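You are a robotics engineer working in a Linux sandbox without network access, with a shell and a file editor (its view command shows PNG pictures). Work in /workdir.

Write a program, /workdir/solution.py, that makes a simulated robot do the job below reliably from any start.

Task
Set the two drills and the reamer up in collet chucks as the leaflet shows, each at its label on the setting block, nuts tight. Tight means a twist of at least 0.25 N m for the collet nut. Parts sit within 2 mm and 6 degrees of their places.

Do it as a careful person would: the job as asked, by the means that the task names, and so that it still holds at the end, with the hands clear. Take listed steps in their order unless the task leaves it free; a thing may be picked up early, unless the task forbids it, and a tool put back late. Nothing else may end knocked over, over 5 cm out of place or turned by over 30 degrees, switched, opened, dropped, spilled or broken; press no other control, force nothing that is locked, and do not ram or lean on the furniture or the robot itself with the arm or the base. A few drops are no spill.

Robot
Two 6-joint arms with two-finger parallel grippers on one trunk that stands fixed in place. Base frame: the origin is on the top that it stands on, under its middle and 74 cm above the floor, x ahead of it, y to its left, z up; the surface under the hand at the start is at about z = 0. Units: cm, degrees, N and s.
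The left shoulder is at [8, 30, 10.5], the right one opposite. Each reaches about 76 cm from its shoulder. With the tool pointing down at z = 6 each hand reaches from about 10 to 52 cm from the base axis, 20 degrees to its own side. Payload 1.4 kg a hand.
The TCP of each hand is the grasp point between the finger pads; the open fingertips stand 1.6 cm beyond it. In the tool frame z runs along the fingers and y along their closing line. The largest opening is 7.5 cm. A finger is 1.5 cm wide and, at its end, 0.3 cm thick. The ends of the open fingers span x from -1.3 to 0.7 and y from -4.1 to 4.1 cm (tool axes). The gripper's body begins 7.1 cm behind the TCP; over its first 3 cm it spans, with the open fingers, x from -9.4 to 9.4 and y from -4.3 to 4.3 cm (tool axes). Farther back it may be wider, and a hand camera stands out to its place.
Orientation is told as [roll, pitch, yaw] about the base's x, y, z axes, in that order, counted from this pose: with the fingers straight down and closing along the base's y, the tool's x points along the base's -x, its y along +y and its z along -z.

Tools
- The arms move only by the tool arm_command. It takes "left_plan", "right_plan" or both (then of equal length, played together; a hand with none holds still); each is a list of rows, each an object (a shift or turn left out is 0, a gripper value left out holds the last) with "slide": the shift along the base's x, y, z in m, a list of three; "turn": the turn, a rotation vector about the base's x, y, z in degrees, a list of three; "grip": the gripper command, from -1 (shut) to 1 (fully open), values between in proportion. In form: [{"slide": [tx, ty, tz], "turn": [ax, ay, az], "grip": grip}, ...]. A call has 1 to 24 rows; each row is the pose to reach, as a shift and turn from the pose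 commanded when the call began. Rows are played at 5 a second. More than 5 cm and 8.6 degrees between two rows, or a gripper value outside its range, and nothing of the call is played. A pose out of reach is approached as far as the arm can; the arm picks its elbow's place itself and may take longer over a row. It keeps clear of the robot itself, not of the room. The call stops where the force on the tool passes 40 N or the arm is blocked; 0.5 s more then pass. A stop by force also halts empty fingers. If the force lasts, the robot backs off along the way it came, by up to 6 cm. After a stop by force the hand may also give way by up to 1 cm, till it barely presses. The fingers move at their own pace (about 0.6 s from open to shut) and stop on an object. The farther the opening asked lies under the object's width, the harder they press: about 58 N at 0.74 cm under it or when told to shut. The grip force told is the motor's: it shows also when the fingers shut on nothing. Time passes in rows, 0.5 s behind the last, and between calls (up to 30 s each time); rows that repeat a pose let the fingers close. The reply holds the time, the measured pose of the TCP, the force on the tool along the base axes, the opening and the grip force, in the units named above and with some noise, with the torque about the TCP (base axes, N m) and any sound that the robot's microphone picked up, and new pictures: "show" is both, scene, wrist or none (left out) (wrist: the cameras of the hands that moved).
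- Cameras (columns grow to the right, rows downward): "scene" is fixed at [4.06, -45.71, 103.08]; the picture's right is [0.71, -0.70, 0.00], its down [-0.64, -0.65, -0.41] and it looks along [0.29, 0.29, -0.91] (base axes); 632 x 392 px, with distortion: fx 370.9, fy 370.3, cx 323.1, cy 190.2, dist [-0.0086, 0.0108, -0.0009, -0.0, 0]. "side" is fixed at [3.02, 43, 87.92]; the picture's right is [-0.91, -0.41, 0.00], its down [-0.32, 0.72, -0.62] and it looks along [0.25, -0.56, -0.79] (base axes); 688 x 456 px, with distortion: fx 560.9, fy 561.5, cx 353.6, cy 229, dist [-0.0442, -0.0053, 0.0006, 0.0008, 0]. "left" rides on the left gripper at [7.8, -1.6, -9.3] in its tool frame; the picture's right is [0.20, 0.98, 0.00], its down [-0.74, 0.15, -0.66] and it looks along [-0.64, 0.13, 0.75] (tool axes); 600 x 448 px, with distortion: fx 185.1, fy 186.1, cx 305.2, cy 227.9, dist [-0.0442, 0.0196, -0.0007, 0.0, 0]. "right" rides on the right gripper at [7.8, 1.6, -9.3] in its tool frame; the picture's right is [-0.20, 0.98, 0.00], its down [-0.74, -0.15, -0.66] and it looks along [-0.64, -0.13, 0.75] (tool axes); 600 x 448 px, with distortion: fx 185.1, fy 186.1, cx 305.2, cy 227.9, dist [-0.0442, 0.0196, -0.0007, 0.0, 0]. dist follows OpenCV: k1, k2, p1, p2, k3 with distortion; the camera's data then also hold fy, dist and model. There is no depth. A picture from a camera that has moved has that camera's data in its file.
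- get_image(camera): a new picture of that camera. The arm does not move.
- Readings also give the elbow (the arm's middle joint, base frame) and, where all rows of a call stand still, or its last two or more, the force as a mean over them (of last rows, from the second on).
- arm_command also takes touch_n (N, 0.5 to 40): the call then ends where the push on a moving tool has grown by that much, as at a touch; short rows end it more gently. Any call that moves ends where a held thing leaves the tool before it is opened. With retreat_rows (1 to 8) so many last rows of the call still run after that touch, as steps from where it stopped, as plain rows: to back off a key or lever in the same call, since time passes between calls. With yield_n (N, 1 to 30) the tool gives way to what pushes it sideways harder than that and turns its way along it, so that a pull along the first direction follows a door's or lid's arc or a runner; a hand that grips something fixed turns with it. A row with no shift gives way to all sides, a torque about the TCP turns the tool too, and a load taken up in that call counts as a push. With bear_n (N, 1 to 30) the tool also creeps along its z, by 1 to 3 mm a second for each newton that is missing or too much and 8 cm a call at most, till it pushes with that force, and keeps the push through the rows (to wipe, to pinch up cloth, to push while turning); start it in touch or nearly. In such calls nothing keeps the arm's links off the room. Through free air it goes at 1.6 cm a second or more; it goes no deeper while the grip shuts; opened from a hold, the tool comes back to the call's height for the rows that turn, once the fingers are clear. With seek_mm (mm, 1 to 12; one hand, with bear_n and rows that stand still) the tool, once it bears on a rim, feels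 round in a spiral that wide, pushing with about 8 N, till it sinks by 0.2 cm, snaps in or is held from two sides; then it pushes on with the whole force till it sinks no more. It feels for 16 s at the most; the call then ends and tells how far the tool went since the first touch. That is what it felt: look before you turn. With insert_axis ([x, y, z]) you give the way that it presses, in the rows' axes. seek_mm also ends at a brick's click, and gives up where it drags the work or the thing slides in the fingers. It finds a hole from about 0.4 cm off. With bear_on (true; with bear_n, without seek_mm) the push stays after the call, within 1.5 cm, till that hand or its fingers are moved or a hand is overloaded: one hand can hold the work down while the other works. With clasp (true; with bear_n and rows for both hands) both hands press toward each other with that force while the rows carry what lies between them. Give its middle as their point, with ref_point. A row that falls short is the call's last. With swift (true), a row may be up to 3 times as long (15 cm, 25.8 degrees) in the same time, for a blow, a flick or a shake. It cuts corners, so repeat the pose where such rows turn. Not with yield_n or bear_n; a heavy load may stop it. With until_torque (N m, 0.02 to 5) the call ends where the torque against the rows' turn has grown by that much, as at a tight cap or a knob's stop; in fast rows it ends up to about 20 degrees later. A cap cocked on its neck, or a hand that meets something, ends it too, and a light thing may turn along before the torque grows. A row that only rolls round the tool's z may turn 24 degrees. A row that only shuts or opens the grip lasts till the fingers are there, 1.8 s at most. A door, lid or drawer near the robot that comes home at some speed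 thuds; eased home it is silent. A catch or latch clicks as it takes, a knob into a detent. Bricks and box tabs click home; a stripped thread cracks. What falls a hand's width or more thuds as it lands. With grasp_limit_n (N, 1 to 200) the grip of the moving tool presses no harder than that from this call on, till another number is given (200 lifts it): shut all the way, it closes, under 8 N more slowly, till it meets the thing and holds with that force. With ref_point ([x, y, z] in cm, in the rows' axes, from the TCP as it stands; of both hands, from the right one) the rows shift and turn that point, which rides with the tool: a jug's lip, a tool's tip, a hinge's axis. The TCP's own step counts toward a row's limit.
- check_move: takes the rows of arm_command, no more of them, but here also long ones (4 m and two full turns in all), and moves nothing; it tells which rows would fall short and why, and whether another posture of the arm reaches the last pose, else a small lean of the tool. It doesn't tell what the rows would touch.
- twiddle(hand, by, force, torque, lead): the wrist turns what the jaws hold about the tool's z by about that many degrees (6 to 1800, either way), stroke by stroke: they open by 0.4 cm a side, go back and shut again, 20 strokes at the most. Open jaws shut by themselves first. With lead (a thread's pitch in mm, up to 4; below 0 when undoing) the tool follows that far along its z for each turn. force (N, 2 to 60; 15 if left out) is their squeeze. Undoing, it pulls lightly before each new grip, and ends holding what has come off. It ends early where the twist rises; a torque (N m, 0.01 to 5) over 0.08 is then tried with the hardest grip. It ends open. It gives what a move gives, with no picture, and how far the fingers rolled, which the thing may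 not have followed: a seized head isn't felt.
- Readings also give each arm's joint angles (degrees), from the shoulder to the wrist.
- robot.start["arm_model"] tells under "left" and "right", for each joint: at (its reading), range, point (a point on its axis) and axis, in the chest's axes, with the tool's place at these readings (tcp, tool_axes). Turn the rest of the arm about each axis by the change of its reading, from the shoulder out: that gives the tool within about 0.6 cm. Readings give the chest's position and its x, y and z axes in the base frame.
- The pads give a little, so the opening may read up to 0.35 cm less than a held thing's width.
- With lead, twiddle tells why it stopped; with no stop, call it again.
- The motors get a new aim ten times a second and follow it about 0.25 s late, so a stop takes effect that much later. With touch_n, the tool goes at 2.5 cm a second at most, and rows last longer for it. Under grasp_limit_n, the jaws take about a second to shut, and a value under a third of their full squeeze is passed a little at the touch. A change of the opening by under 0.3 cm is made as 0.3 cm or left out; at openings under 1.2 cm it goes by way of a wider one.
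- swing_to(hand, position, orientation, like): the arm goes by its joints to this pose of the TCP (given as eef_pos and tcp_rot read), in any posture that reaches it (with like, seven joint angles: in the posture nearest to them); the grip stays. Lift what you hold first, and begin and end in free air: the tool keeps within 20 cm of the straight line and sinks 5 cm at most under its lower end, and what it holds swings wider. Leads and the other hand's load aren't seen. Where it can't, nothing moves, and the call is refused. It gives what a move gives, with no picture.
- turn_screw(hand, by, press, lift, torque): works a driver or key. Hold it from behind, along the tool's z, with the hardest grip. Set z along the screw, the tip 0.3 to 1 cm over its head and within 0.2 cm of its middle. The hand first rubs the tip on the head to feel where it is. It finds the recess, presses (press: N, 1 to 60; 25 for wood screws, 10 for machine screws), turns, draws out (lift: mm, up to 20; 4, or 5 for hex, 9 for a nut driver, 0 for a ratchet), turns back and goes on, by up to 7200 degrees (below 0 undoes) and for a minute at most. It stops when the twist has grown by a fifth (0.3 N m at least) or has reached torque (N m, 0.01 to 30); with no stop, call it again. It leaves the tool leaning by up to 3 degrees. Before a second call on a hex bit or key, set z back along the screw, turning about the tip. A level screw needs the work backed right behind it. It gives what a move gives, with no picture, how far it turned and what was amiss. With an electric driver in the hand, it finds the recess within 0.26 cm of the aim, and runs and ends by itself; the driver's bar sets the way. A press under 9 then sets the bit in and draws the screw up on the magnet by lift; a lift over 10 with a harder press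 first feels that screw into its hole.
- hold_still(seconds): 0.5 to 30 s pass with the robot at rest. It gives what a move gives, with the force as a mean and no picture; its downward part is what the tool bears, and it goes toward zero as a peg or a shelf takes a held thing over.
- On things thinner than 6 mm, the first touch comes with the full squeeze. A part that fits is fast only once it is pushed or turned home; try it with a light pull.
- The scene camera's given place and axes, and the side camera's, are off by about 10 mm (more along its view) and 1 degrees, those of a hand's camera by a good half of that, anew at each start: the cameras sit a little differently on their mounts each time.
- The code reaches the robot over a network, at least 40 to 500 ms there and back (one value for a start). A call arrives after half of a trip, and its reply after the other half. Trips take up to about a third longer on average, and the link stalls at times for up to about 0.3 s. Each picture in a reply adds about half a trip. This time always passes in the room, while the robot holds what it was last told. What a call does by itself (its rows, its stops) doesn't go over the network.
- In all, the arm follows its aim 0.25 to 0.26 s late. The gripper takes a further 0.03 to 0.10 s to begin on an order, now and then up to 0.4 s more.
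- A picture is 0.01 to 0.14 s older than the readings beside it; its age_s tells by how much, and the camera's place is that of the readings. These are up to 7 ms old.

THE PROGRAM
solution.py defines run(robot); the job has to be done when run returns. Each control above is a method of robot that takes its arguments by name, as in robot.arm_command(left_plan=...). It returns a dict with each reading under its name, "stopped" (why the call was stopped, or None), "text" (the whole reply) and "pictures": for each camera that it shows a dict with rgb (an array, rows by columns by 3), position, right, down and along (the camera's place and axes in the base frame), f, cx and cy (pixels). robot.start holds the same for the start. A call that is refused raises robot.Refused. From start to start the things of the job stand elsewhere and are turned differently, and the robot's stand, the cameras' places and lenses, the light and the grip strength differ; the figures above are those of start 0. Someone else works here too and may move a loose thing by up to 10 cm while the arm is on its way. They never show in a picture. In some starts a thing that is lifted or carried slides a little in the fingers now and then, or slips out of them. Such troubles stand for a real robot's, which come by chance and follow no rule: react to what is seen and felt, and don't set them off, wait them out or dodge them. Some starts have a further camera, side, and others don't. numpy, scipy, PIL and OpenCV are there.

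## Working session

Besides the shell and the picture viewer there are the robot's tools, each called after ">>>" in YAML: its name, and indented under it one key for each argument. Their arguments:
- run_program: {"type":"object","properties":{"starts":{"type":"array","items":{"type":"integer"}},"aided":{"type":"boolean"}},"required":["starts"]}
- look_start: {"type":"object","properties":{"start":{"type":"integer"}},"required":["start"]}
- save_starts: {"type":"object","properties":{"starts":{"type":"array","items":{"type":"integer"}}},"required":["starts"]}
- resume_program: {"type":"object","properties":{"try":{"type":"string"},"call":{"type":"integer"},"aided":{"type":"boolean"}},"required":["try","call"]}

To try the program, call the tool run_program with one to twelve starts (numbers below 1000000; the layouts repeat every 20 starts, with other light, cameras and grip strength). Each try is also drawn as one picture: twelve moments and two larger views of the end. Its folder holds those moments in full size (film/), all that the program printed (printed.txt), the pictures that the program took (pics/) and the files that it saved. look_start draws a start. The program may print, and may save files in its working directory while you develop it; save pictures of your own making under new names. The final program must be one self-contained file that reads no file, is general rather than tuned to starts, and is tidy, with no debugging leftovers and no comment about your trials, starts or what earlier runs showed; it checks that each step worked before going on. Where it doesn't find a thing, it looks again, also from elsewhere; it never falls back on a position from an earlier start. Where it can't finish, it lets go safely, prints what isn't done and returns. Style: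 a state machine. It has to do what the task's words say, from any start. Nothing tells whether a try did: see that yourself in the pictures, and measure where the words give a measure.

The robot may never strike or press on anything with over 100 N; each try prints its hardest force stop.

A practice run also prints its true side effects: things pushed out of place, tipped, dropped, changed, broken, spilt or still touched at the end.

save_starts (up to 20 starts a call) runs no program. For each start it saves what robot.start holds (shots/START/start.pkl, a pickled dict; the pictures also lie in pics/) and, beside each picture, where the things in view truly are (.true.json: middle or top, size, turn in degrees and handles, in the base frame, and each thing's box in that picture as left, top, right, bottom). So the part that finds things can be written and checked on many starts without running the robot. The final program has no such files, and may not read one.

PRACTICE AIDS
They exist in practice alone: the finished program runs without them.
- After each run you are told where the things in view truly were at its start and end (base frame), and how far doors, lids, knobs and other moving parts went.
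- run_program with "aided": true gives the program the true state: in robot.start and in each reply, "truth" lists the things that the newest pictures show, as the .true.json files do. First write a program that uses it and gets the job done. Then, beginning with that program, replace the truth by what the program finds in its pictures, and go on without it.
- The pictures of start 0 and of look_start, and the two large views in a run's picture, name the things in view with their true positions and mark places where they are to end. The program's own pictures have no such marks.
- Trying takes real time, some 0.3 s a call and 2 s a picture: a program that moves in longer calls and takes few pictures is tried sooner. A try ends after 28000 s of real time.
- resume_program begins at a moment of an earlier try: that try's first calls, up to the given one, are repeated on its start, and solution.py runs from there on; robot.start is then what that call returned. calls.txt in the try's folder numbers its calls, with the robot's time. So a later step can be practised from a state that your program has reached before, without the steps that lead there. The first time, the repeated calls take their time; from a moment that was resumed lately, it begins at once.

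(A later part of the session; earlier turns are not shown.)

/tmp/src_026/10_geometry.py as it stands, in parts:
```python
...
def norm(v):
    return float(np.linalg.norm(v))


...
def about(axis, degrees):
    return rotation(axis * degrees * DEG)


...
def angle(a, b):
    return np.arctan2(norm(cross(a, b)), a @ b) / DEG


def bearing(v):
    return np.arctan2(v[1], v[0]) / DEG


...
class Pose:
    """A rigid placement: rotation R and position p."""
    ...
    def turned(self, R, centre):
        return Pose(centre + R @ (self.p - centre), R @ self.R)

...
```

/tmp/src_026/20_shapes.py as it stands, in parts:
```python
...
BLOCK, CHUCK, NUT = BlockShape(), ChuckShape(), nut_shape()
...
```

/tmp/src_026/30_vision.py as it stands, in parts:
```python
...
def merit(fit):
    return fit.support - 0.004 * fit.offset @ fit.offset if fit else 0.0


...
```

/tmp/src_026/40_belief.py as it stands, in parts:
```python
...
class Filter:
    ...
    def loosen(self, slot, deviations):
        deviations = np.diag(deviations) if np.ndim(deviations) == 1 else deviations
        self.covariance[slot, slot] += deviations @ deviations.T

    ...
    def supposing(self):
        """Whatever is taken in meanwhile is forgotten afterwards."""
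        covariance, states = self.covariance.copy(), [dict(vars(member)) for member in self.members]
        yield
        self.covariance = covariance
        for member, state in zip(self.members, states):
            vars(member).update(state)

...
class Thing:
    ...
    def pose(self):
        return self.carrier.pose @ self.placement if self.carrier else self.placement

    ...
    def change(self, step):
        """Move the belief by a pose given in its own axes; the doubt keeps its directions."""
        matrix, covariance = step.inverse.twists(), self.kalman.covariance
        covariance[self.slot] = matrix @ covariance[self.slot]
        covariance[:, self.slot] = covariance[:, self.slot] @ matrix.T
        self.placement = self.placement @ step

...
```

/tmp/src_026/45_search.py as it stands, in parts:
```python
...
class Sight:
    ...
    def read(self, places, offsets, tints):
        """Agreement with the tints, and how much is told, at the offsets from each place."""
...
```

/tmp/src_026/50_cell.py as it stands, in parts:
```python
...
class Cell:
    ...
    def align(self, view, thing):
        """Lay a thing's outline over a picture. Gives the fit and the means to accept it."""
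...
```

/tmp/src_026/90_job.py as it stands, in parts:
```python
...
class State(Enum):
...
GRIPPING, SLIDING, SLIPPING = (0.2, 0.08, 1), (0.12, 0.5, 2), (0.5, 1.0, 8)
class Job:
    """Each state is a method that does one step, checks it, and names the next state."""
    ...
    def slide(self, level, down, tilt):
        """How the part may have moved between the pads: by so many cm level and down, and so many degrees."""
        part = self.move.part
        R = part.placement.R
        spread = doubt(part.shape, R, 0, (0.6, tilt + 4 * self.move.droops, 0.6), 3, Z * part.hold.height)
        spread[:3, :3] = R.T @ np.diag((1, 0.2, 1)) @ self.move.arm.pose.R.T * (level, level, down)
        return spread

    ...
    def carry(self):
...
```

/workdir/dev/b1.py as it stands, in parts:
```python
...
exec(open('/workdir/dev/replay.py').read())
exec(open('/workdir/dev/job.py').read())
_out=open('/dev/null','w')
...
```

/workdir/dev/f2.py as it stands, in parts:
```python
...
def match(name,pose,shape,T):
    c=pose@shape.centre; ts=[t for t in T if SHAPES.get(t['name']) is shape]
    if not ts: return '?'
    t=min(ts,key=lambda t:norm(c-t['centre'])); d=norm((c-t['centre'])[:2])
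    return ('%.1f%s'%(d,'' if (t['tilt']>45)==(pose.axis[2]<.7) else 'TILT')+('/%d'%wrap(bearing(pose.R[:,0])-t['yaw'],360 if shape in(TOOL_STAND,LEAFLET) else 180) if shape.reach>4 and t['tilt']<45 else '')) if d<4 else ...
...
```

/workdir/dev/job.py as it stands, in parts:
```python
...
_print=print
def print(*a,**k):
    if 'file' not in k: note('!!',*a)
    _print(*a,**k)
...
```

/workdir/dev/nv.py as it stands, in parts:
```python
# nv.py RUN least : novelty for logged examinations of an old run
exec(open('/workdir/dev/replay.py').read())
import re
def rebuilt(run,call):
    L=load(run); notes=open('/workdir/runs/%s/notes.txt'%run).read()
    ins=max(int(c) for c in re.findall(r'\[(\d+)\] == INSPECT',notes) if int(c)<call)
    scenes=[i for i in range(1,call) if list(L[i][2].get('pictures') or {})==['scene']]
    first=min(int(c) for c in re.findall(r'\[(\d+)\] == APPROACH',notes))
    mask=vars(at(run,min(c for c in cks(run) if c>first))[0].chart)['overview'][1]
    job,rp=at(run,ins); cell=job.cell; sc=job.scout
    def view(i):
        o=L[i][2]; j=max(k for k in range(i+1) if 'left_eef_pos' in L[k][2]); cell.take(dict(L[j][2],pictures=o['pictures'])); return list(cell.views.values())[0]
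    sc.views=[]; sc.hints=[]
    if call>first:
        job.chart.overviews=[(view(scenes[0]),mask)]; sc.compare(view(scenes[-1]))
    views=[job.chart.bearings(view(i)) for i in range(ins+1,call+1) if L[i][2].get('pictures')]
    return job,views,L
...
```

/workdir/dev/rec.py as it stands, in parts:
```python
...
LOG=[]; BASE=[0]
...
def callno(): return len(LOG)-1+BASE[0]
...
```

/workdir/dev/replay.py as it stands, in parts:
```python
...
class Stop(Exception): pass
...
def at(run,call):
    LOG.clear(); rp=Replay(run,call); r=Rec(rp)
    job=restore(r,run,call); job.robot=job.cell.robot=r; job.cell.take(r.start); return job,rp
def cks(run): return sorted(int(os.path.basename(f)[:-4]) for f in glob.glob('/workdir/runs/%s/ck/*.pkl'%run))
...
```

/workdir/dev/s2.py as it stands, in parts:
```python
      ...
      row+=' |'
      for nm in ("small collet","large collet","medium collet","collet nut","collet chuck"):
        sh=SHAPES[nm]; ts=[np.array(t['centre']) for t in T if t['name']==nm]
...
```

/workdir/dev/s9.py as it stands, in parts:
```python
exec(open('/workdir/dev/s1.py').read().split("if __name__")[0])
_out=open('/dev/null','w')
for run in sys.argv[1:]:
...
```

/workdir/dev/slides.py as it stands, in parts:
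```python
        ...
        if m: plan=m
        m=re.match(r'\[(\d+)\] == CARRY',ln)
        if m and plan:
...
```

```bash
cd /workdir && cat src/30_vision.py; sed -n 1,285p src/20_shapes.py
```

```text
# ---------------------------------------------------------------- pictures

def grid(xs, ys, step, z=0.0):
    return np.stack(np.meshgrid(np.arange(xs[0], xs[1] + 1e-6, step), np.arange(ys[0], ys[1] + 1e-6, step), [z]), -1).reshape(-1, 3)


class View:
    """One picture with its lens; the colours are scaled by those of the bench top."""
    BENCH = vec(78, 95, 115)

    def __init__(self, camera, picture, posture):
        self.camera, self.posture, self.eye = camera, posture, camera.pose.p
        self.size = vec(*np.shape(picture['rgb'])[1::-1])
        self.focal = vec(picture['f'], picture.get('fy', picture['f']))
        self.middle = vec(picture['cx'], picture['cy'])
        self.dist = np.array(picture.get('dist', np.zeros(5)), float)
        self.image = np.asarray(picture['rgb'], np.float32)
        self.image *= (self.BENCH / self.bench_colour()).astype(np.float32)
        self.blurs = {0: self.image}

    def bench_colour(self):
        """The bluest wide patch of the bench in view; failing that, what this camera saw before."""
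        points = self.camera.pose.local(grid((0, 56), (-66, 50), 1.0))
        colours = sample(self.image, self.pixels(points[self.frames(points)])) + 1
        if len(colours) > 300:
            blueness = np.log(colours[:, 2] / colours[:, 0])
            top = np.percentile(blueness, 85)
            if self.camera.bench is None or top > np.log(self.camera.bench[2] / self.camera.bench[0]) - 0.1:
                self.camera.bench = np.median(colours[np.abs(blueness - top + 0.03) < 0.08], 0)
        return self.BENCH if self.camera.bench is None else self.camera.bench

    def tint_maps(self, shaded):
        """How well each pixel passes for each tint, from -1 to 1; where shaded, dark means darker."""
        red, green, blue = np.log((self.blurred(0.6) + 4) / (self.BENCH + 4).astype(np.float32)).transpose(2, 0, 1)
        light, warm = (red + green + blue) / 3, red - blue
        black, neutral = np.tanh((-0.9 - light) / 0.15), np.tanh((warm - 0.13) / 0.06)
        solid = np.maximum(np.tanh((np.abs(warm) - 0.15) / 0.06), black)
        dark = np.maximum(black, np.minimum(neutral, np.tanh((-0.3 * shaded - light) / (0.2 + 0.15 * shaded))))
        return np.stack([-solid, solid, solid, np.minimum(neutral, np.tanh((light - 0.05) / 0.15)), dark,
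                         np.tanh((red - green - 0.3 * (green - blue) - 0.35) / 0.08), np.tanh((-warm - 0.13) / 0.06),
                         np.tanh((green - blue - 0.47) / 0.1)])

    def blurred(self, sigma):
        if sigma not in self.blurs:
            self.blurs[sigma] = cv2.GaussianBlur(self.image, (0, 0), sigma)
        return self.blurs[sigma]

    def pixels(self, points):
        """Where points given in the camera's frame appear."""
        depth = np.maximum(points[..., 2], 0.01)
        x, y = np.clip(points[..., 0] / depth, -4, 4), np.clip(points[..., 1] / depth, -4, 4)
        k1, k2, p1, p2, k3 = self.dist
        r = x * x + y * y
        bent = np.minimum(r, 4.5)
        scale = 1 + bent * (k1 + bent * (k2 + bent * k3))
        return np.stack([x * scale + 2 * p1 * x * y + p2 * (r + 2 * x * x),
                         y * scale + p1 * (r + 2 * y * y) + 2 * p2 * x * y], -1) * self.focal + self.middle

    def values(self, image, points):
        """What an image laid over this picture holds at points of the base frame."""
        return sample(image, self.pixels(self.camera.pose.local(points)))

    def frames(self, points, border=4):
        """Which points given in the camera's frame fall inside the picture."""
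        uv = self.pixels(points)
        ahead = (points[..., 2] > 2) & (np.abs(points[..., :2]).max(-1) < 2 * points[..., 2])
        return ahead & (uv > border).all(-1) & (uv < self.size - 1 - border).all(-1)

    def ends(self):
        """Where the lines of sight through every fourth pixel meet the bench."""
        pose = self.camera.pose
        rays = self.rays(grid((1.5, self.size[0]), (1.5, self.size[1]), 4)[:, :2]) @ pose.R.T
        return pose.p + rays * (pose.p[2] / np.maximum(-rays[:, 2], 0.1))[:, None]

    def spread(self, values, grow):
        """A picture of values that are given for every fourth pixel, with the high ones grown."""
        small = values.astype(np.float32).reshape(int((self.size[1] + 2.5) / 4), -1)
        return cv2.dilate(cv2.resize(small, tuple(self.size.astype(int))), np.ones((grow, grow)))

    def rays(self, uv):
        matrix = np.array([[self.focal[0], 0, self.middle[0]], [0, self.focal[1], self.middle[1]], [0, 0, 1]])
        flat = cv2.undistortPointsIter(np.asarray(uv, float).reshape(-1, 1, 2), matrix, self.dist,
                                       None, None, (3, 30, 1e-5))[:, 0]
        return np.c_[flat, np.ones(len(flat))]


def sample(image, uv):
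    """The image's values at any array of pixel places."""
    flat = np.asarray(uv, np.float32).reshape(-1, 2)
    grid = np.resize(flat, (len(flat) // 1024 + 1, 1024, 2))
    values = cv2.remap(image, grid, None, cv2.INTER_LINEAR, borderMode=cv2.BORDER_REPLICATE)
    return values.reshape(-1, *image.shape[2:])[:len(flat)].reshape(uv.shape[:-1] + image.shape[2:])


def contrast(step, change):
    """How well colour steps across edges agree with the expected change."""
    signed = np.maximum(np.einsum('...c,...c', step, change), 0)
    return np.where(change.any(-1), signed, np.sqrt(np.einsum('...c,...c', step, step)))


@dataclass
class Fit:
    """A shape laid over a picture."""
    pose: Pose                 # of the shape, in the camera's frame
    offset: np.ndarray         # from the expected pose, in units of its uncertainty
    information: np.ndarray    # what the edges tell about that offset
    support: float             # the share of its outline that lies on edges
    length: float              # of the outline in view, in pixels


def merit(fit):
    return fit.support - 0.004 * fit.offset @ fit.offset if fit else 0.0


class Aligner:
    """Fits a shape's outline to a picture, starting from an uncertain pose."""
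    SWELL = 0.35

    def __init__(self, view, shape, pose, spread, hidden):
        self.view, self.shape, self.pose, self.spread, self.hidden = view, shape, pose, spread, hidden

    def placed(self, offset):
        return self.pose.nudged(self.spread @ offset)

    def seen_edges(self, pose):
        edges = self.shape.outline(pose.local(np.zeros(3)))
        edges = edges[self.view.frames(pose @ edges[:, :3])]
        return edges[~self.hidden(pose, edges[:, :3])] if len(edges) else edges

    def project(self, pose, edges):
        """Pixels, outward normals, pixels per cm along the edge, and pixel motion per offset."""
        steps = np.concatenate([np.zeros((1, len(edges), 3)), edges[None, :, 3:6],
                                np.broadcast_to(np.eye(3)[:, None], (3, len(edges), 3))])
        uv = self.view.pixels(pose @ (edges[:, :3] + 0.01 * steps))
        along, slide = (uv[1] - uv[0]) * 100, (uv[2:] - uv[0]).transpose(1, 2, 0) * 100
        scale = np.linalg.norm(along, axis=1) + 1e-9
        normals = np.c_[-along[:, 1], along[:, 0]] / scale[:, None]
        motion = np.concatenate([slide, np.cross(edges[:, None, :3], slide)], 2) @ self.spread
        return uv[0], normals, scale, motion

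    def search(self, edges, doubt, keep):
        """The most promising offsets, by sampling from coarse to fine."""
        edges = edges[::len(edges) // 130 + 1]
        uv, normals, _, motion = self.project(self.pose, edges)
        across = np.einsum('nk,nkj->nj', normals, motion)
        rng = np.random.default_rng(0)
        offsets = rng.standard_normal((int(np.clip(30 * doubt ** 2, 200, 2500)), 6)) * 1.3
        offsets[0] = 0
        for blur in [b for b in (3, 2) if doubt > 2 * b] + [1.2, 1.2]:
            places = uv + np.einsum('nkj,sj->snk', motion, offsets)
            image = self.view.blurred(blur)
            step = contrast(sample(image, places + normals * blur) - sample(image, places - normals * blur),
                            edges[:, 6:])
            score = (step / (step + 10)).mean(1) - 0.003 * (offsets ** 2).sum(1)
            best = []
            for i in np.argsort(-score)[:300]:
                if all(np.abs(across @ (offsets[i] - other)).mean() > 0.6 * blur for other in best):
                    best.append(offsets[i])
                    if len(best) == 10:
                        break
            local = np.linalg.cholesky(np.linalg.inv(np.eye(6) + across.T @ across / len(uv) / (0.5 * blur) ** 2))
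            offsets = np.vstack([best, np.repeat(best, 50, 0) + rng.standard_normal((50 * len(best), 6)) @ local.T])
        return best[:keep]

    def nearest_edges(self, uv, normals, change, sigma):
        """For each point the distance to the likeliest edge along its normal, and that edge's weight."""
        reach = int(max(5 * sigma, 5)) + 2
        steps = np.arange(-reach, reach + 1) * 0.5
        places = uv[:, None] + steps[:, None] * normals[:, None]
        along = (normals[:, ::-1] * (1, -1))[:, None]
        profile = sample(self.view.image, np.stack([places - along, places, places + along])).mean(0)
        slope = contrast(profile[:, 2:] - profile[:, :-2], change[:, None])
        before, peak, after, steps = slope[:, :-2], slope[:, 1:-1], slope[:, 2:], steps[2:-2]
        score = ((peak >= before) & (peak > after)) * peak / (peak + 12) * np.exp(-0.5 * (steps / sigma) ** 2)
        at = np.arange(len(uv)), score.argmax(1)
        before, peak, after = before[at], peak[at], after[at]
        distance = steps[at[1]] + np.clip(0.25 * (before - after) / np.minimum(before - 2 * peak + after, -1e-6), -1, 1)
        return distance, (score[at] > 0) * peak ** 2 / (peak ** 2 + 40)

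    def refine(self, offset, sigmas):
        """Pull the outline onto the edges. It may also swell as a whole, since blur shifts them."""
        edges = self.seen_edges(self.placed(offset))
        if len(edges) < 8:
            return None
        state = np.r_[offset, 0]
        for sigma in sigmas:
            pose = self.placed(state[:6])
            uv, normals, _, motion = self.project(pose, edges)
            pixels_per_cm = np.median(self.view.focal[0] / (pose @ edges[:, :3])[:, 2])
            sigma = np.hypot(sigma, 0.05 * pixels_per_cm)
            distance, weight = self.nearest_edges(uv + normals * state[6] * self.SWELL, normals, edges[:, 6:], sigma)
            gaps = np.linalg.norm(np.diff(uv, axis=0), axis=1)
            span = np.minimum(np.minimum(np.r_[gaps, 6], np.r_[6, gaps]), 6) + 0.01
            weight = weight / (1 + (distance / (0.7 * sigma)) ** 2) ** 2
            trust = weight * span / max(12, span.sum() / 40) / 0.25 ** 2
            across = np.c_[np.einsum('nk,nkj->nj', normals, motion), np.full(len(uv), self.SWELL)]
            told = across.T @ (across * trust[:, None])
            state = state + np.linalg.solve(told + np.eye(7), across.T @ (trust * distance) - state)
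        information = told[:6, :6] - np.outer(told[6, :6], told[6, :6]) / (told[6, 6] + 1)
        return Fit(self.placed(state[:6]), state[:6], information, (weight @ span) / span.sum(), span.sum())

    def run(self, tries=3):
        edges = self.seen_edges(self.pose)
        if len(edges) < 8:
            return None
        _, normals, _, motion = self.project(self.pose, edges)
        doubt = np.sqrt((np.einsum('nk,nkj->nj', normals, motion) ** 2).sum(1).mean())
        starts = self.search(edges, doubt, tries) if doubt > 1.0 else [np.zeros(6)]
        fits = [self.refine(start, (2, 1.5, 1.2, 1, 1)) for start in starts]
        return max(filter(None, fits), key=merit, default=None)


# ---------------------------------------------------------------- what things look like
# An outline is a list of rows: a point, the direction of the edge there (the inside lies
# to its left), and how the colour changes outward (zeros: in any way).
# A skin is a list of rows: a point, the way it faces, and the tint expected there.

ANY = (0, 0, 0)
BRIGHTENS = (0.58, 0.58, 0.58)
DARKENS = (-0.58, -0.58, -0.58)
CLEAR, SOLID, SHINY, LIGHT, DARK, RED, BLUE, YELLOW = range(8)
FADES = {RED: (-0.5, 0.6, 0.6), BLUE: (0.8, 0.5, -0.3), YELLOW: (-0.45, -0.1, 0.89)}


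def line(a, b, count, change=ANY, trim=0.08):
    a, b = np.array(a, float), np.array(b, float)
    shares = np.linspace(trim, 1 - trim, count)[:, None]
    return np.hstack([a + (b - a) * shares, np.tile(np.r_[unit(b - a), change], (count, 1))])


def ring(radius, z, count, change=ANY, centre=(0, 0), span=(0, 360)):
    a = (span[0] + (span[1] - span[0]) * (np.arange(count) + 0.5) / count) * DEG
    return np.c_[centre[0] + radius * np.cos(a), centre[1] + radius * np.sin(a), z + 0 * a,
                 -np.sin(a), np.cos(a), 0 * a, np.tile(change, (count, 1))]


def polygon(corners, spacing, change=ANY, trim=0.08):
    corners = np.array(corners, float)
    return np.vstack([line(a, b, int(norm(b - a) / spacing) + 2, change, trim)
                      for a, b in zip(corners, np.roll(corners, -1, 0))])


def rectangle(xs, ys, z, spacing, change=ANY, trim=0.08):
    corners = [(xs[0], ys[0], z), (xs[1], ys[0], z), (xs[1], ys[1], z), (xs[0], ys[1], z)]
    return polygon(corners, spacing, change, trim)


def flanks(eye, r0, z0, r1, z1, count, change=ANY):
    """The two sides of a cone's silhouette."""
    cosine = (r0 + (r1 - r0) / (z1 - z0) * (eye[2] - z0)) / max(np.hypot(eye[0], eye[1]), 1e-6)
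    if abs(cosine) > 0.95:
        return np.zeros((0, 9))
    sides = []
    for sign in (1, -1):
        a = np.arctan2(eye[1], eye[0]) + sign * np.arccos(cosine)
        ends = [(r * np.cos(a), r * np.sin(a), z) for r, z in ((r0, z0), (r1, z1))]
        sides.append(line(*ends[::sign], count, change, 0.12))
    return np.vstack(sides)


def face(rows, tint, facing=Z):
    """Skin at the points of an outline, all facing one way."""
    return np.c_[rows[:, :3], np.tile(np.r_[facing, tint], (len(rows), 1))]


def wall(rows, tint, rise=0):
    """Skin at the points of a level outline, facing outward and so many degrees upward."""
    facing = np.cross(rows[:, 3:6], Z) * np.cos(rise * DEG) + Z * np.sin(rise * DEG)
    return np.c_[rows[:, :3], facing, np.full(len(rows), tint)]


def sphere(count):
    z, a = np.linspace(-1, 1, count), np.arange(count) * 2.39996
    return np.c_[np.sqrt(1 - z * z) * np.cos(a), np.sqrt(1 - z * z) * np.sin(a), z]


SIGHT_LINES = sphere(160)


class Shape:
    """Solids, skin, fixed edges, round flanks, rims and patterned places; z is the axis, the origin at the foot."""

    def __init__(self, solids, skin, edges, cones=(), rims=(), marks=(), round=False):
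        self.solids, self.cones, self.marks, self.round = solids, cones, marks, round
        self.skin, self.edges = np.vstack(skin), np.vstack(edges)
        self.rims = np.vstack(rims) if rims else np.zeros((0, 9))
        self.corners = np.vstack([solid.corners for solid in solids])
        self.centre = (self.corners.min(0) + self.corners.max(0)) / 2
        self.reach = np.linalg.norm(self.corners - self.centre, axis=1).max()
        self.height = self.corners[:, 2].max()
        self.cloud = np.vstack([solid.cloud(np.interp(self.reach, (20, 25, 130), (0.6, 1.5, 2.5))) for solid in solids])
        self.shown = np.array([self.showing(way) for way in SIGHT_LINES], np.float32)

    def showing(self, way):
        """How much each point of the skin counts when seen from one direction."""
        points, halo = self.skin[:, :3], self.skin[:, 6] == CLEAR
        ends = points - way * 50 * halo[:, None] + way * 0.45 * ~halo[:, None]
        covered = np.any([np.where(halo, solid.hides(way * 900, ends, 0.15), solid.hides(way * 900, ends, -0.1))
                          for solid in self.solids], 0)
        return ~covered * np.where(halo, 1, np.maximum(self.skin[:, 3:6] @ way, 0))

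    def outline(self, eye):
        """Rims count only where they are silhouette: the side faces one way, the end the other."""
        outward = np.cross(self.rims[:, 3:6], Z)
        sight = eye - self.rims[:, :3]
        end_seen = sight[:, 2] * (self.rims[:, 2] - self.height / 2) > 0
        rims = self.rims[((outward * sight).sum(1) > 0) != end_seen].copy()
        rims[eye[2] < rims[:, 2], 3:6] *= -1
        return np.vstack([self.edges, rims] + [flanks(eye, *cone) for cone in self.cones])


SOCKET_PITCH, BLOCK_TOP = 8.5, 4.8
COLOURS = (RED, BLUE, YELLOW)
SHANK, CHUCK_LENGTH, COLLET_LENGTH, TOOL_LENGTH, NUT_HEIGHT = 4.0, 9.0, 3.5, 10.5, 2.5


class BlockShape(Shape):
    RAILS, RAIL_TOP = ((-2.92, -2.22), (2.22, 2.92)), 5.6

    def __init__(self):
        xs, ys, z = (-13, 13), (-4.95, 3.35), BLOCK_TOP
        solids = [Solid.box(xs, ys, (0, z)), Solid.box((-16.2, 16.2), (-2.6, 1.6), (0, 1.2))]
        solids += [Solid.box((-12.8, 12.8), rail, (z, self.RAIL_TOP)) for rail in self.RAILS]
        skin = [face(line((-12, y, self.RAIL_TOP), (12, y, self.RAIL_TOP), 5), DARK) for y in (-2.55, 2.55)]
        skin += [face(line((-12, 0, z), (12, 0, z), 6, trim=0), LIGHT), wall(rectangle((-14, 14), (-6, 4.4), z, 5), CLEAR, 45)]
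        edges = [rectangle(xs, ys, z, 1.0)]
        for k, colour in enumerate(COLOURS):
            x, y = (k - 1) * SOCKET_PITCH - 3.02, -3.94
            skin.append(face(ring(0.3, z, 8, centre=(x, y)), colour))
            edges.append(ring(1.02, z, 14, centre=((k - 1) * SOCKET_PITCH, 0)))
            edges.append(rectangle((x - 0.75, x + 0.75), (y - 0.82, y + 0.82), z, 0.6, FADES[colour], 0.2))
        bolts = [Solid.box((x - 1, x + 1), (-1.5, 0.5), (1.1, 1.2)) for x in (-14.6, 14.6)]
        super().__init__(solids, skin, edges, marks=[*solids[2:], *bolts, Solid.box(xs, (-4.95, -2.9), (z - 0.1, z))])

    def outline(self, eye):
        rails = []
        for front, back in self.RAILS:
            low = BLOCK_TOP if eye[1] < front else self.RAIL_TOP
            high = BLOCK_TOP if eye[1] > back else self.RAIL_TOP
            rails += [line((-12.8, front, low), (12.8, front, low), 22, BRIGHTENS, 0.03),
                      line((12.8, back, high), (-12.8, back, high), 22, BRIGHTENS, 0.03)]
        return np.vstack([self.edges] + rails)


class ChuckShape(Shape):
    FLANGE_TOP = 5.5

    def __init__(self):
        half = np.arcsin(2.1 / 2.5) / DEG
        x, top = 2.5 * np.cos(half * DEG), self.FLANGE_TOP
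        arcs = ((-half, half), (180 - half, 180 + half))
        self.flange = np.array([about(Z, a) @ X * 2.5 for arc in arcs for a in np.linspace(*arc, 7)])
        solids = [Solid.cone(0.9, 0, 0.9, SHANK), Solid([*self.flange + Z * SHANK, *self.flange + Z * top]),
                  Solid.cone(1.6, top, 1.56, CHUCK_LENGTH)]
        skin = [wall(ring(1.5, 6.6, 10), SOLID), wall(ring(1.5, 8.3, 14), LIGHT), wall(ring(2.05, 4.8, 20), DARK),
                face(ring(1.95, 5.4, 14), DARK), face(ring(1.7, SHANK, 10), DARK, -Z), face(ring(1.35, 9, 8), SOLID),
                wall(ring(0.7, 0.7, 8), SHINY), wall(ring(0.7, 2.2, 8), SHINY)]
        skin += [wall(ring(*where, 10), CLEAR, rise) for *where, rise in
                 ((1.6, 2.4, 0), (1.0, -0.6, -60), (3.0, 3.9, 0), (3.0, 5.7, 0), (2.2, 7.7, 0), (1.8, 9.6, 45))]
        rims = [ring(2.5, z, 11, BRIGHTENS, span=arc) for z in (SHANK, top) for arc in arcs] + [ring(0.87, 0, 14)]
        rims += [line((s * x, s * 2.1, z), (-s * x, s * 2.1, z), 5, BRIGHTENS) for z in (SHANK, top) for s in (1, -1)]
        edges = [ring(1.53, CHUCK_LENGTH, 22), ring(1.24, CHUCK_LENGTH, 22, BRIGHTENS), ring(1.58, top, 16)]
        super().__init__(solids, skin, edges, [(1.6, top, 1.58, CHUCK_LENGTH, 8), (0.9, 0, 0.9, SHANK, 6)], rims)

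    def outline(self, eye):
        """The flange's sides lie at the corners that stand out farthest."""
        sights, sides = self.flange - eye * (1, 1, 0), []
        aside = np.cross(eye, sights)[:, 2] / np.linalg.norm(sights, axis=1)
        for corner, sign in ((aside.argmax(), 1), (aside.argmin(), -1)) if np.hypot(*eye[:2]) > 4 else ():
            ends = self.flange[corner] + np.outer((SHANK, self.FLANGE_TOP), Z)
            sides.append(line(*ends[::sign], 5, BRIGHTENS, 0.15))
        return np.vstack([super().outline(eye), *sides])


def collet_shape(bore, colour):
    solids = [Solid.cone(0.87, 0, 1.23, 2.5),
              Solid([*Solid.cone(1.23, 2.5, 1.26, 3.2).corners, *Solid.cone(1.26, 3.2, 1.12, COLLET_LENGTH).corners])]
    skin = [wall(ring((bore + 1.25) / 2, 3.45, 16), colour, 70), wall(ring(1.22, 2.85, 8), colour),
            wall(ring(0.85, 1.2, 10), SHINY), face(ring((bore + 0.95) / 2, 0, 12), LIGHT, -Z),
            wall(ring(1.6, 1.5, 10), CLEAR), wall(ring(1.6, 3.8, 12), CLEAR, 45)]
    fades = np.array(FADES[colour])
    edges = [ring(bore + 0.17, COLLET_LENGTH, 14, -fades), ring(1.12, COLLET_LENGTH, 22, fades),
             ring(1.26, 3.2, 22, -fades), ring(1.23, 2.48, 22, fades),
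             ring(0.87, 0, 18), ring(bore + 0.02, 0, 12, DARKENS)]
    return Shape(solids, skin, edges, [(0.87, 0, 1.21, 2.4, 4)], round=True)


def tool_shape(radius, tint):
    skin = [wall(ring(radius / 2, z, 6), tint) for z in np.arange(0.5, TOOL_LENGTH)]
    skin += [wall(ring(radius + 0.6, z, 8), CLEAR) for z in (1, 3, 5, 7, 9)]
    skin += [wall(ring(0.2, z, 3), CLEAR, rise) for z, rise in ((-0.6, -90), (TOOL_LENGTH + 0.6, 90))]
    return Shape([Solid.cone(radius, 0, radius, TOOL_LENGTH - 0.2, 8)], skin, [np.zeros((0, 9))],
                 [(radius, 0, radius, 5.5, 12), (radius, 5.5, radius, 10, 8)],
                 [ring(radius, 0, 12), ring(radius * 0.9, TOOL_LENGTH - 0.2, 12)], round=True)


def nut_shape():
    skin = [face(ring(1.5, 2.4, 14), DARK), face(ring(0.9, 2.4, 6), DARK), wall(ring(1.9, 1.2, 14), DARK),
            wall(ring(2.5, 2.7, 14), CLEAR, 45), wall(ring(2.5, -0.2, 14), CLEAR, -45), wall(ring(2.6, 1.2, 14), CLEAR)]
    skin.append(face(ring(1.8, 0, 14), DARK, -Z))
    edges = [ring(0.84, NUT_HEIGHT, 14), ring(1.6, 0, 26, DARKENS)]
    body = Solid([*Solid.cone(2.03, 0, 2.03, 2.35).corners, *Solid.cone(2.03, 2.35, 1.85, NUT_HEIGHT).corners[16:]])
    return Shape([body], skin, edges,
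                 [(2.02, 0, 2.02, 2.35, 5, BRIGHTENS)], [ring(2.02, 0, 30, BRIGHTENS), ring(2.02, 2.35, 30)], round=True)


def box_halo(xs, ys, top):
    xs, ys = np.add(xs, (-0.8, 0.8)), np.add(ys, (-0.8, 0.8))
    return np.vstack([wall(rectangle(xs, ys, top + 0.5, 3), CLEAR, 45), wall(rectangle(xs, ys, -0.3, 3), CLEAR, -45)])


CHUCK_HOLES = [vec(x, 0, 0.6) for x in (-7.74, 0, 7.74)]
COLLET_HOLES = [vec(x, -3, 0.45) for x in (-6.2, 0, 6.2)]
TOOL_HOLES = [vec(x, 3, 0.4) for x in (-6.2, 0, 6.2)]


def chuck_stand_shape():
    xs, ys, top = (-11, 11), (-3.5, 3.5), 4.6
    skin = [face(rectangle((-10.2, 10.2), (-2.7, 2.7), top, 2), LIGHT), box_halo(xs, ys, top),
            wall(rectangle(xs, ys, 1, 4), SOLID)]
    edges = [rectangle(xs, ys, top, 1.0), rectangle(xs, ys, 0, 1.5)]
    edges += [ring(1.06, top, 12, BRIGHTENS, hole) for hole in CHUCK_HOLES]
    return Shape([Solid.box(xs, ys, (0, top))], skin, edges)


def tool_stand_shape():
    xs, high, low = (-9.5, 9.5), 3.4, 1.53
    skin = [face(rectangle((-8.7, 8.7), (0.8, 4.7), high, 2.5), LIGHT), face(rectangle((-8.7, 8.7), (-4.8, -1.2), low, 2.5), LIGHT),
            box_halo(xs, (-5.5, 5.5), 2.5)]
    edges = [rectangle(xs, (0, 5.5), high, 1.2), rectangle(xs, (-5.5, 0), low, 1.2)]
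    edges += [ring(1.08, low, 12, BRIGHTENS, hole) for hole in COLLET_HOLES]
    return Shape([Solid.box(xs, (0, 5.5), (0, high)), Solid.box(xs, (-5.5, 5.5), (0, low))], skin, edges)


def leaflet_shape():
    sheet = np.array([(-21, -9.65, 0), (21, -9.65, 0), (21, 3.6, 26.5), (-21, 3.6, 26.5)])
    inner = sheet.mean(0) + (sheet - sheet.mean(0)) * 0.92
    skin = [face(polygon(inner, 4), LIGHT, unit(vec(0, -2, 1))), wall(line((-21, -11, 0), (21, -11, 0), 14), CLEAR, -45)]
    skin += [wall(line((x, -9 if x > 0 else -5, 1), (x, -5 if x > 0 else -9, 1), 4), CLEAR) for x in (-22.3, 22.3)]
    corners = np.array([*sheet, (-21, 9.65, 0), (21, 9.65, 0)])
    return Shape([Solid(corners)], skin, [polygon(sheet, 1.5)], marks=[Solid(corners * 1.07)])


def robot_stand_shape():
    solids = [Solid.cone(5, 0, 4.6, 12), Solid([*Solid.cone(3.5, 10, 3.5, 11).corners, *Solid.cone(3.5, 69, 3.5, 70).corners - 20 * X])]
    for side in SIDES.values():
        solids += [Solid(Solid.box((-4, 4), (-10.2, 10.2), (0, 1)).corners + foot(side)),
                   Solid(Solid.cone(4.6, 0, 4.6, 8).corners + foot(side))]
    return obstacle(solids)


def obstacle(solids):
    return Shape(solids, [np.zeros((0, 7))], [np.zeros((0, 9))])


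ROBOT_STAND, WALL = robot_stand_shape(), obstacle([Solid.box((-130, 130), (0, 0.5), (0, 50))])
BLOCK, CHUCK, NUT = BlockShape(), ChuckShape(), nut_shape()
CHUCK_STAND, TOOL_STAND, LEAFLET = chuck_stand_shape(), tool_stand_shape(), leaflet_shape()
TOOL_RADII = (0.6, 0.4, 0.5)
COLLETS = [collet_shape(radius, colour) for radius, colour in zip(TOOL_RADII, COLOURS)]
TOOLS = [tool_shape(radius, tint) for radius, tint in zip(TOOL_RADII, (YELLOW, DARK, LIGHT))]


@dataclass(frozen=True)
class Hold:
    """How the pads take a part."""
    height: float      # where on its axis
    depth: float       # how far beyond the TCP that is
    width: float       # the opening there
    roll: float = 0.0  # a right angle for closing along the axis
    play: float = 2.1  # how much wider the fingers come

    @property
    def opening(self):
        return self.width + self.play

    def fits(self, width):
        return abs(width - self.width) < 0.2 + 0.08 * self.width

    def grasp(self, azimuth, pitch):
        """The tool's pose in the part's frame, leaning from its axis toward the azimuth."""
        R = about(Z, azimuth) @ about(Y, -pitch) @ about(Z, self.roll) @ DOWN
        return Pose(Z * self.height - R[:, 2] * self.depth, R)


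@dataclass(eq=False)
class Kind:
    """A kind of part: how it is held, and how it sits in a chuck."""
    name: str
    shape: Shape
    holds: tuple       # the first is the one for setting it in
    seat: float        # the height of its foot above the chuck's foot
    entry: float       # how far above its seat it meets what it goes into
    least: float       # the likeness from which a picture from afar is taken to show it
    sure: float        # the rating from which close pictures are
```

```bash
cd /workdir && cat > /tmp/sp.py <<'E'
import re,glob,collections
for f in sorted(glob.glob('/workdir/runs/0*/notes.txt')):
    if int(f.split('/')[-2][:3])<14: continue
    by=collections.OrderedDict(); state=None; arm=None
    for l in open(f):
        m=re.match(r'\[\d+\] == (\w+)',l)
        if m: state=m.group(1)
        m=re.match(r'\[(\d+)\]\s+track (\w) chuck .*? yaw (\S+) tilt (\S+) true-est \[.*?\] yaw (\S+) tilt (\S+) (.*)',l)
        if m and state in('CARRY','INSERT') and float(m.group(6))<25:
            e=(float(m.group(3))-float(m.group(5))+90)%180-90
            by.setdefault(m.group(1),[]).append('%s %+4.0f %s'%(m.group(2),e,m.group(7).strip().replace('sup ','').replace('len ','')[:8]))
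    for c,v in by.items():
        if len({x[0] for x in v})>1: print(f.split('/')[-2],c,' | '.join(v))
E
python3 /tmp/sp.py
```

```text
022_start123 26 r   -3 0.62 346 | l   -4 0.69 207
022_start123 28 r   -3 0.62 351 | l   -7 0.71 175
022_start123 30 r   -4 0.68 348 | l   -7 0.67 198
023_start101 50 l   +0 0.58 402 | r  -21 0.65 119
023_start101 63 l   +1 0.54 397 | r   -4 0.64 127
023_start101 69 l   -1 0.48 417 | r   -1 0.67 137
023_start101 71 l   -1 0.48 421 | r   -4 0.68 131
024_start114 57 l   -1 0.59 412 | r   -3 0.70 137
024_start114 59 l   -2 0.55 415 | r   -3 0.71 130
024_start114 61 l   -2 0.58 426 | r   -3 0.68 133
024_start114 63 l   -1 0.57 420 | r   -3 0.69 131
025_start141 90 r  +52 0.76 327 | l  +62 0.79 173
025_start141 109 r   +4 0.57 389 | l  +82 0.72 180
025_start141 116 r   +5 0.58 375 | l  -45 0.72 162
025_start141 123 r   +5 0.59 368 | l  +58 0.73 178
025_start141 130 r   +3 0.54 375 | l  +56 0.70 177
025_start141 132 r   +7 0.63 370 | l  +33 0.70 171
025_start141 134 r   +2 0.58 370 | l  +55 0.66 165
025_start141 136 r   +2 0.57 394 | l  -25 0.77 205
025_start141 138 r   +1 0.53 372 | l  -23 0.70 192
025_start141 140 r   +2 0.54 371 | l   +3 0.70 159
025_start141 144 r   +2 0.54 378 | l   +1 0.67 171
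025_start141 146 r   -0 0.58 378 | l   -4 0.72 179
025_start141 148 r   -1 0.58 347 | l  -29 0.74 166
025_start141 150 r  +21 0.52 361 | l  +21 0.60 213
025_start141 152 r  +22 0.50 330 | l   -3 0.68 165
025_start144 122 l  -59 0.54 397 | r  +18 0.58 146
025_start144 127 l  +17 0.54 375 | r   -9 0.53 154
025_start144 132 l   -8 0.58 413 | r   -8 0.47 149
025_start144 181 l  -65 0.54 388 | r  -10 0.53 176
025_start144 186 l  -13 0.55 384 | r   +8 0.61 176
025_start144 191 l   +6 0.51 397 | r  -12 0.55 173
025_start144 196 l  -10 0.54 393 | r   -8 0.53 175
025_start144 198 l   -6 0.54 394 | r   -6 0.47 164
025_start144 200 l   -6 0.55 389 | r   -0 0.58 169
025_start144 202 l   -2 0.55 390 | r   +4 0.62 163
025_start144 204 l   +9 0.52 359 | r   +7 0.58 150
025_start144 229 r   -0 0.56 389 | l   -0 0.56 155
025_start144 231 r   -0 0.61 393 | l   -0 0.60 161
025_start144 233 r   -1 0.57 391 | l   -3 0.58 181
025_start144 235 r   -1 0.57 391 | l   -1 0.55 156
025_start144 237 r   -0 0.60 389 | l   +0 0.62 172
025_start144 239 r   -1 0.58 396 | l   -3 0.60 178
025_start149 72 r   +6 0.61 465 | l   +6 0.61 142
025_start149 74 r   +3 0.66 470 | l  -17 0.71 137
025_start149 109 r   -0 0.64 458 | l   +1 0.73 170
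025_start149 113 r   -1 0.57 463 | l   +0 0.63 154
025_start149 123 r   -1 0.64 451 | l   -1 0.61 166
025_start149 125 r   +1 0.60 464 | l   -1 0.64 159
025_start150 44 r   -1 0.66 416 | l   -5 0.61 161
025_start150 46 r   -3 0.55 427 | l   -5 0.58 164
026_start160 62 r   +3 0.52 393 | l   +3 0.59 166
026_start160 92 r   +2 0.69 417 | l   -4 0.56 121
026_start160 94 r   -4 0.58 430 | l   -4 0.66 126
026_start160 96 r   -1 0.64 429 | l   -4 0.61 121
026_start160 127 l   +1 0.52 369 | r  -29 0.61 202
026_start160 132 l   +1 0.58 424 | r   +1 0.55 157
026_start160 137 l   +5 0.54 429 | r   +5 0.59 169
026_start160 139 l   +6 0.54 427 | r   +4 0.61 161
026_start160 143 l   +6 0.53 424 | r  -73 0.66 155
026_start160 145 l   +6 0.59 421 | r   +4 0.60 182
026_start165 69 r   -1 0.73 442 | l   +0 0.58 157
026_start165 76 r   +0 0.73 433 | l  +23 0.60 166
026_start165 83 r   -0 0.75 436 | l   +1 0.62 139
026_start165 90 r   -0 0.69 454 | l  +26 0.60 183
026_start165 97 r   +0 0.75 442 | l   +2 0.66 142
026_start165 120 r  -71 0.57 392 | l   +6 0.64 184
026_start165 127 r   +6 0.54 381 | l  -17 0.65 174
026_start165 134 r  -11 0.58 370 | l  +15 0.62 184
026_start165 141 r   +8 0.54 390 | l   +7 0.60 175
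026_start165 143 r   +8 0.54 372 | l  -14 0.55 187
026_start167 29 r   -3 0.52 380 | l   -1 0.65 163
026_start167 35 r   -0 NOFIT | r   -0 0.49 377 | l   -0 0.58 194
026_start173 35 r   +0 0.77 406 | l   -0 0.59 142
026_start173 86 l  +22 0.65 450 | r  +22 0.55 158
026_start173 90 l  +21 0.66 456 | r  +18 0.63 162
026_start175 66 l   +2 0.58 411 | r  -83 0.68 202
026_start175 72 l   -2 0.59 408 | r  -82 0.69 126
026_start175 74 l   -1 0.59 409 | r  -80 0.74 131
026_start175 76 l  -81 NOFIT | l  +24 0.38 384 | r   +0 0.71 109
026_start175 81 l   +2 0.59 411 | r  -73 0.55 228
026_start175 87 l   +4 0.64 403 | r  +80 0.64 163
026_start175 105 l   -6 0.61 416 | r   -6 NOFIT | r  -61 0.65 254
026_start175 110 l  -51 0.62 425 | r   +0 0.64 186
026_start175 115 l   +1 0.54 410 | r   +6 0.61 276
026_start175 117 l   +5 0.59 349 | r  -52 0.64 278
026_start175 119 l   +3 0.68 379 | r  +28 0.56 182
026_start175 125 l   -4 0.57 414 | r   -2 0.54 185
026_start175 139 l   +6 0.60 427 | r   +6 NOFIT | r  -73 0.57 226
026_start175 144 l   +7 0.59 429 | r   +4 0.72 129
026_start175 149 l   +3 0.56 456 | r  -48 0.68 208
026_start175 155 l   +4 0.65 423 | r  -77 0.65 166
026_start175 161 l   +3 0.61 412 | r   +4 0.64 150
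026_start175 178 l   +5 0.59 409 | r   +5 NOFIT | r  -49 0.62 199
026_start175 185 l   +5 0.63 406 | r  -77 0.64 164
026_start175 192 l   +3 0.60 351 | r  +76 0.67 158
026_start175 198 l   +6 0.63 424 | r  +86 0.62 150
026_start175 203 l   +4 0.61 373 | r   +4 0.57 151
026_start177 75 l   -1 0.61 409 | r  +29 0.67 242
026_start177 80 l   +1 0.64 417 | r   +1 0.60 214
026_start177 85 l   +2 0.65 411 | r   +2 0.62 212
```

```bash
cd /workdir && cat > dev/sp.py <<'E'
# spin ratings of held chucks, per view
exec(open('/workdir/dev/replay.py').read())
exec(open('/workdir/dev/job.py').read())
import re
_out=open('/dev/null','w'); D=[]
def probe(s,views):
    part=s.move.part
    if part.shape is not CHUCK or not s.move.droops: raise Stop()
    T=next(o['truth'] for n,k,o in LOG[::-1] if o.get('truth'))
    t=min([t for t in T if t['name']=='collet chuck'],key=lambda t:norm(part.centre-t['centre']))
    if t['tilt']>25 or norm(part.centre-t['centre'])>3: raise Stop()
    pivots=[Pose().turned(about(part.placement.R[1],d),Z*part.hold.height) for d in range(-30,31,10)]
    pivot=min(pivots,key=lambda p:abs(angle((part.pose@p).axis,Z)-t['tilt']))
    rows=[]; now=(bearing(part.pose.R[:,0])-t['yaw']+90)%180-90
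    for spin in part.spins:
        with s.cell.kalman.supposing():
            s.cell.kalman.loosen(part.slot,s.slide(*SLIDING)); part.change(pivot@spin); row=[]
            for v in views:
                fit,accept=s.cell.align(v,part)
                if fit and fit.support>0.3: accept()
                row+= [merit(fit),fit.length if fit else 0,fit.support if fit else 0]
            e=(bearing(part.pose.R[:,0])-t['yaw']+90)%180-90
        rows.append([e]+row+[0,0,0]*(2-len(views)))
    D.append((RUN,callno(),now,np.array(rows))); R=np.array(rows); R=R[np.argsort(R[:,0])]
    _print(RUN,callno(),'%+.0f'%now,' '.join('%+.0f:%.0f/%.0f'%(r[0],100*r[1],100*r[4]) for r in R),flush=True)
    raise Stop()
Job.see_load=probe
for RUN in sys.argv[2:]:
    notes=open('/workdir/runs/%s/notes.txt'%RUN).read(); have=cks(RUN)
    for c in sorted({int(c) for c in re.findall(r'\[(\d+)\] == CARRY',notes)}):
        try:
            job,rp=at(RUN,c)
            if job.state is State.CARRY and job.move.part.shape is CHUCK and job.move.droops: _J[0]=job; job.carry()
        except (Stop,Setback,KeyError,AttributeError) as e:
            if str(e): _print(RUN,c,repr(e))
pickle.dump(D,open(sys.argv[1],'wb'))
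E
(timeout 560 python3 dev/sp.py /tmp/spa.pkl 026_start160 026_start165 026_start167 026_start173 026_start177 023_start101 024_start114 > /tmp/a.txt 2>&1 &); timeout 560 python3 dev/sp.py /tmp/spb.pkl 026_start175 025_start141 025_start144 025_start149 025_start150; cat /tmp/a.txt
```

```text
026_start175 66 -1 -73:49/51 -51:48/58 -25:55/55 +0:61/54 +28:46/55 +51:46/57 +80:48/55
026_start175 72 -83 -81:45/33 -53:44/37 -22:51/40 -2:56/52 +12:51/51 +45:45/42 +67:45/49
026_start175 81 -0 -78:45/18 -48:46/20 -25:46/24 +0:60/23 +29:51/18 +45:46/17 +78:49/16
026_start175 87 -73 -79:43/40 -38:44/51 -20:43/52 +3:54/49 +19:50/49 +55:43/45 +77:44/48
026_start175 105 -7 -85:48/13 -60:45/16 -25:57/19 -3:57/25 +8:54/18 +37:45/17 +66:51/14
026_start175 110 -61 -86:43/36 -56:45/35 -28:47/35 -0:48/26 +8:46/25 +44:41/47 +76:39/22
026_start175 115 +0 -53:48/35 -26:50/23 +3:55/33 +26:50/24 +39:45/39 +82:43/38 +88:45/22
026_start175 125 +29 -65:41/12 -64:49/13 -25:43/23 -3:49/17 +23:44/13 +58:47/19 +72:45/16
026_start175 139 +9 -76:49/19 -36:54/15 -7:51/14 +6:59/17 +40:43/18 +66:45/15 +88:52/22
026_start175 144 -73 -71:41/30 -37:42/44 -8:38/22 +3:52/61 +25:36/51 +64:34/16 +82:41/39
026_start175 149 +4 -72:52/17 -37:53/15 -15:57/14 +4:58/14 +30:54/13 +47:50/15 +86:49/15
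026_start175 155 -49 -75:38/23 -42:35/21 -15:42/49 +1:54/48 +23:42/25 +55:37/19 +77:36/21
026_start175 161 -77 -69:46/38 -51:48/40 -12:46/46 +3:59/56 +24:47/54 +47:47/44 +69:44/41
026_start175 178 +3 -73:52/16 -49:54/17 -17:58/18 +5:60/16 +34:52/15 +52:50/18 +77:50/16
026_start175 185 -49 -68:41/21 -53:37/24 -21:40/18 +4:52/52 +13:39/48 +57:39/19 +77:40/30
026_start175 192 -78 -74:42/50 -52:46/50 -16:48/55 +2:57/57 +12:46/60 +48:46/54 +72:44/57
026_start175 198 +77 -81:52/34 -46:56/46 -25:59/46 +6:62/53 +12:56/49 +52:46/36 +82:53/26
026_start175 203 +86 -74:45/35 -35:48/57 +2:48/61 +4:59/57 +32:43/23 +57:50/43 +84:44/42
025_start141 65 Setback('the chuck has slipped out of the fingers')
025_start141 90 -76 -75:58/35 -46:65/29 -15:69/22 -1:72/54 +20:74/30 +53:76/26 +68:68/32
025_start141 109 +3 -74:45/27 -49:41/18 -26:45/19 +3:56/24 +24:46/29 +54:47/21 +79:39/25
025_start141 116 +83 -63:44/40 -37:50/53 -11:47/49 +5:56/59 +22:50/22 +59:49/38 +79:39/52
025_start141 123 -45 -69:42/26 -46:43/30 -5:48/32 +2:55/23 +22:48/46 +53:50/16 +86:42/24
025_start141 130 +59 -68:41/28 -41:43/32 -8:48/28 +3:51/27 +23:52/50 +55:43/39 +82:41/32
025_start144 83 Setback('the chuck has slipped out of the fingers')
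025_start144 122 -61 -78:50/22 -54:53/26 -38:55/39 -6:56/42 +11:58/48 +37:53/35 +64:56/31
025_start144 127 +19 -78:52/33 -53:48/37 -38:50/42 +0:54/42 +19:51/33 +45:50/23 +66:50/25
025_start144 132 -9 -79:56/37 -55:53/42 -38:56/45 -5:57/46 +20:58/38 +41:58/36 +60:55/35
025_start144 181 -66 -88:52/31 -65:54/35 -43:55/33 -10:54/43 +13:54/34 +30:55/29 +63:52/25
025_start144 186 -10 -86:48/29 -63:54/40 -34:54/34 -7:52/52 +12:52/42 +37:54/30 +68:46/19
025_start144 191 +8 -67:45/35 -42:49/27 -15:50/38 +5:51/34 +29:47/26 +54:33/19 +79:47/30
025_start144 196 -13 -89:50/32 -65:54/34 -30:52/30 -7:52/47 +13:53/36 +30:48/27 +52:47/28
025_start149 72 +11 -88:59/25 -66:62/23 -36:60/27 -7:63/35 +5:61/33 +30:45/32 +51:45/33
025_start149 109 -1 -65:49/40 -49:57/39 -24:62/40 +0:65/42 +18:56/36 +41:48/42 +78:47/45
025_start150 44 -0 -76:56/29 -49:59/26 -25:62/31 -0:66/36 +20:56/34 +48:54/36 +79:53/36
026_start160 62 +5 -67:38/10 -56:41/11 -13:45/60 +4:53/58 +26:41/49 +58:39/11 +82:36/10
026_start160 127 -0 -78:43/42 -46:45/37 -22:48/46 +1:51/37 +17:44/33 +50:46/37 +77:43/39
026_start160 132 -30 -84:45/41 -53:46/35 -22:50/35 +0:57/43 +19:51/39 +50:49/39 +76:45/36
026_start160 137 +1 -75:41/28 -49:46/17 -22:50/28 +3:50/33 +17:45/35 +53:42/31 +81:44/31
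026_start165 69 -5 -82:34/14 -55:16/24 -29:15/22 -5:12/25 +20:10/26 +45:18/27 +72:22/24
026_start165 76 -1 -77:55/16 -50:62/19 -27:64/15 +0:72/18 +30:67/21 +47:59/21 +76:55/17
026_start165 83 +22 -76:60/26 -48:62/30 -28:66/27 -1:70/20 +19:65/23 +39:60/21 +75:56/25
026_start165 90 +1 -70:38/49 -57:38/59 -25:50/19 -0:64/22 +20:54/32 +46:39/44 +74:32/50
026_start165 97 +26 -74:57/41 -49:62/42 -33:63/42 +0:72/29 +20:64/36 +38:57/37 +77:54/41
026_start165 120 -74 -68:59/28 -48:54/37 -30:59/32 +14:58/30 +35:55/30 +52:57/26 +88:53/27
026_start165 127 +7 -67:52/41 -44:51/36 -6:52/48 +6:52/52 +28:56/36 +53:48/36 +89:55/45
026_start165 134 -17 -68:55/34 -49:54/52 -8:57/50 +4:58/56 +30:56/50 +55:57/45 +83:52/24
026_start165 141 +15 -68:52/29 -33:51/43 -6:60/55 +10:55/53 +41:53/35 +55:51/24 +84:50/13
026_start167 29 -3 -70:37/41 -26:43/45 -2:51/46 +23:46/43 +47:46/35 +70:44/44 +89:41/38
026_start173 86 +25 -76:56/46 -47:58/38 -25:65/43 +2:66/53 +24:64/52 +50:61/45 +71:57/41
026_start177 75 -1 -81:46/52 -57:45/63 -31:50/60 -1:59/58 +28:52/56 +49:48/62 +76:44/61
026_start177 80 +29 -73:48/37 -47:52/45 -24:55/53 +1:64/58 +20:52/55 +48:48/47 +81:47/36
026_start177 85 +1 -78:49/42 -51:52/50 -24:57/51 +1:66/62 +22:53/57 +50:49/51 +71:50/42
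```

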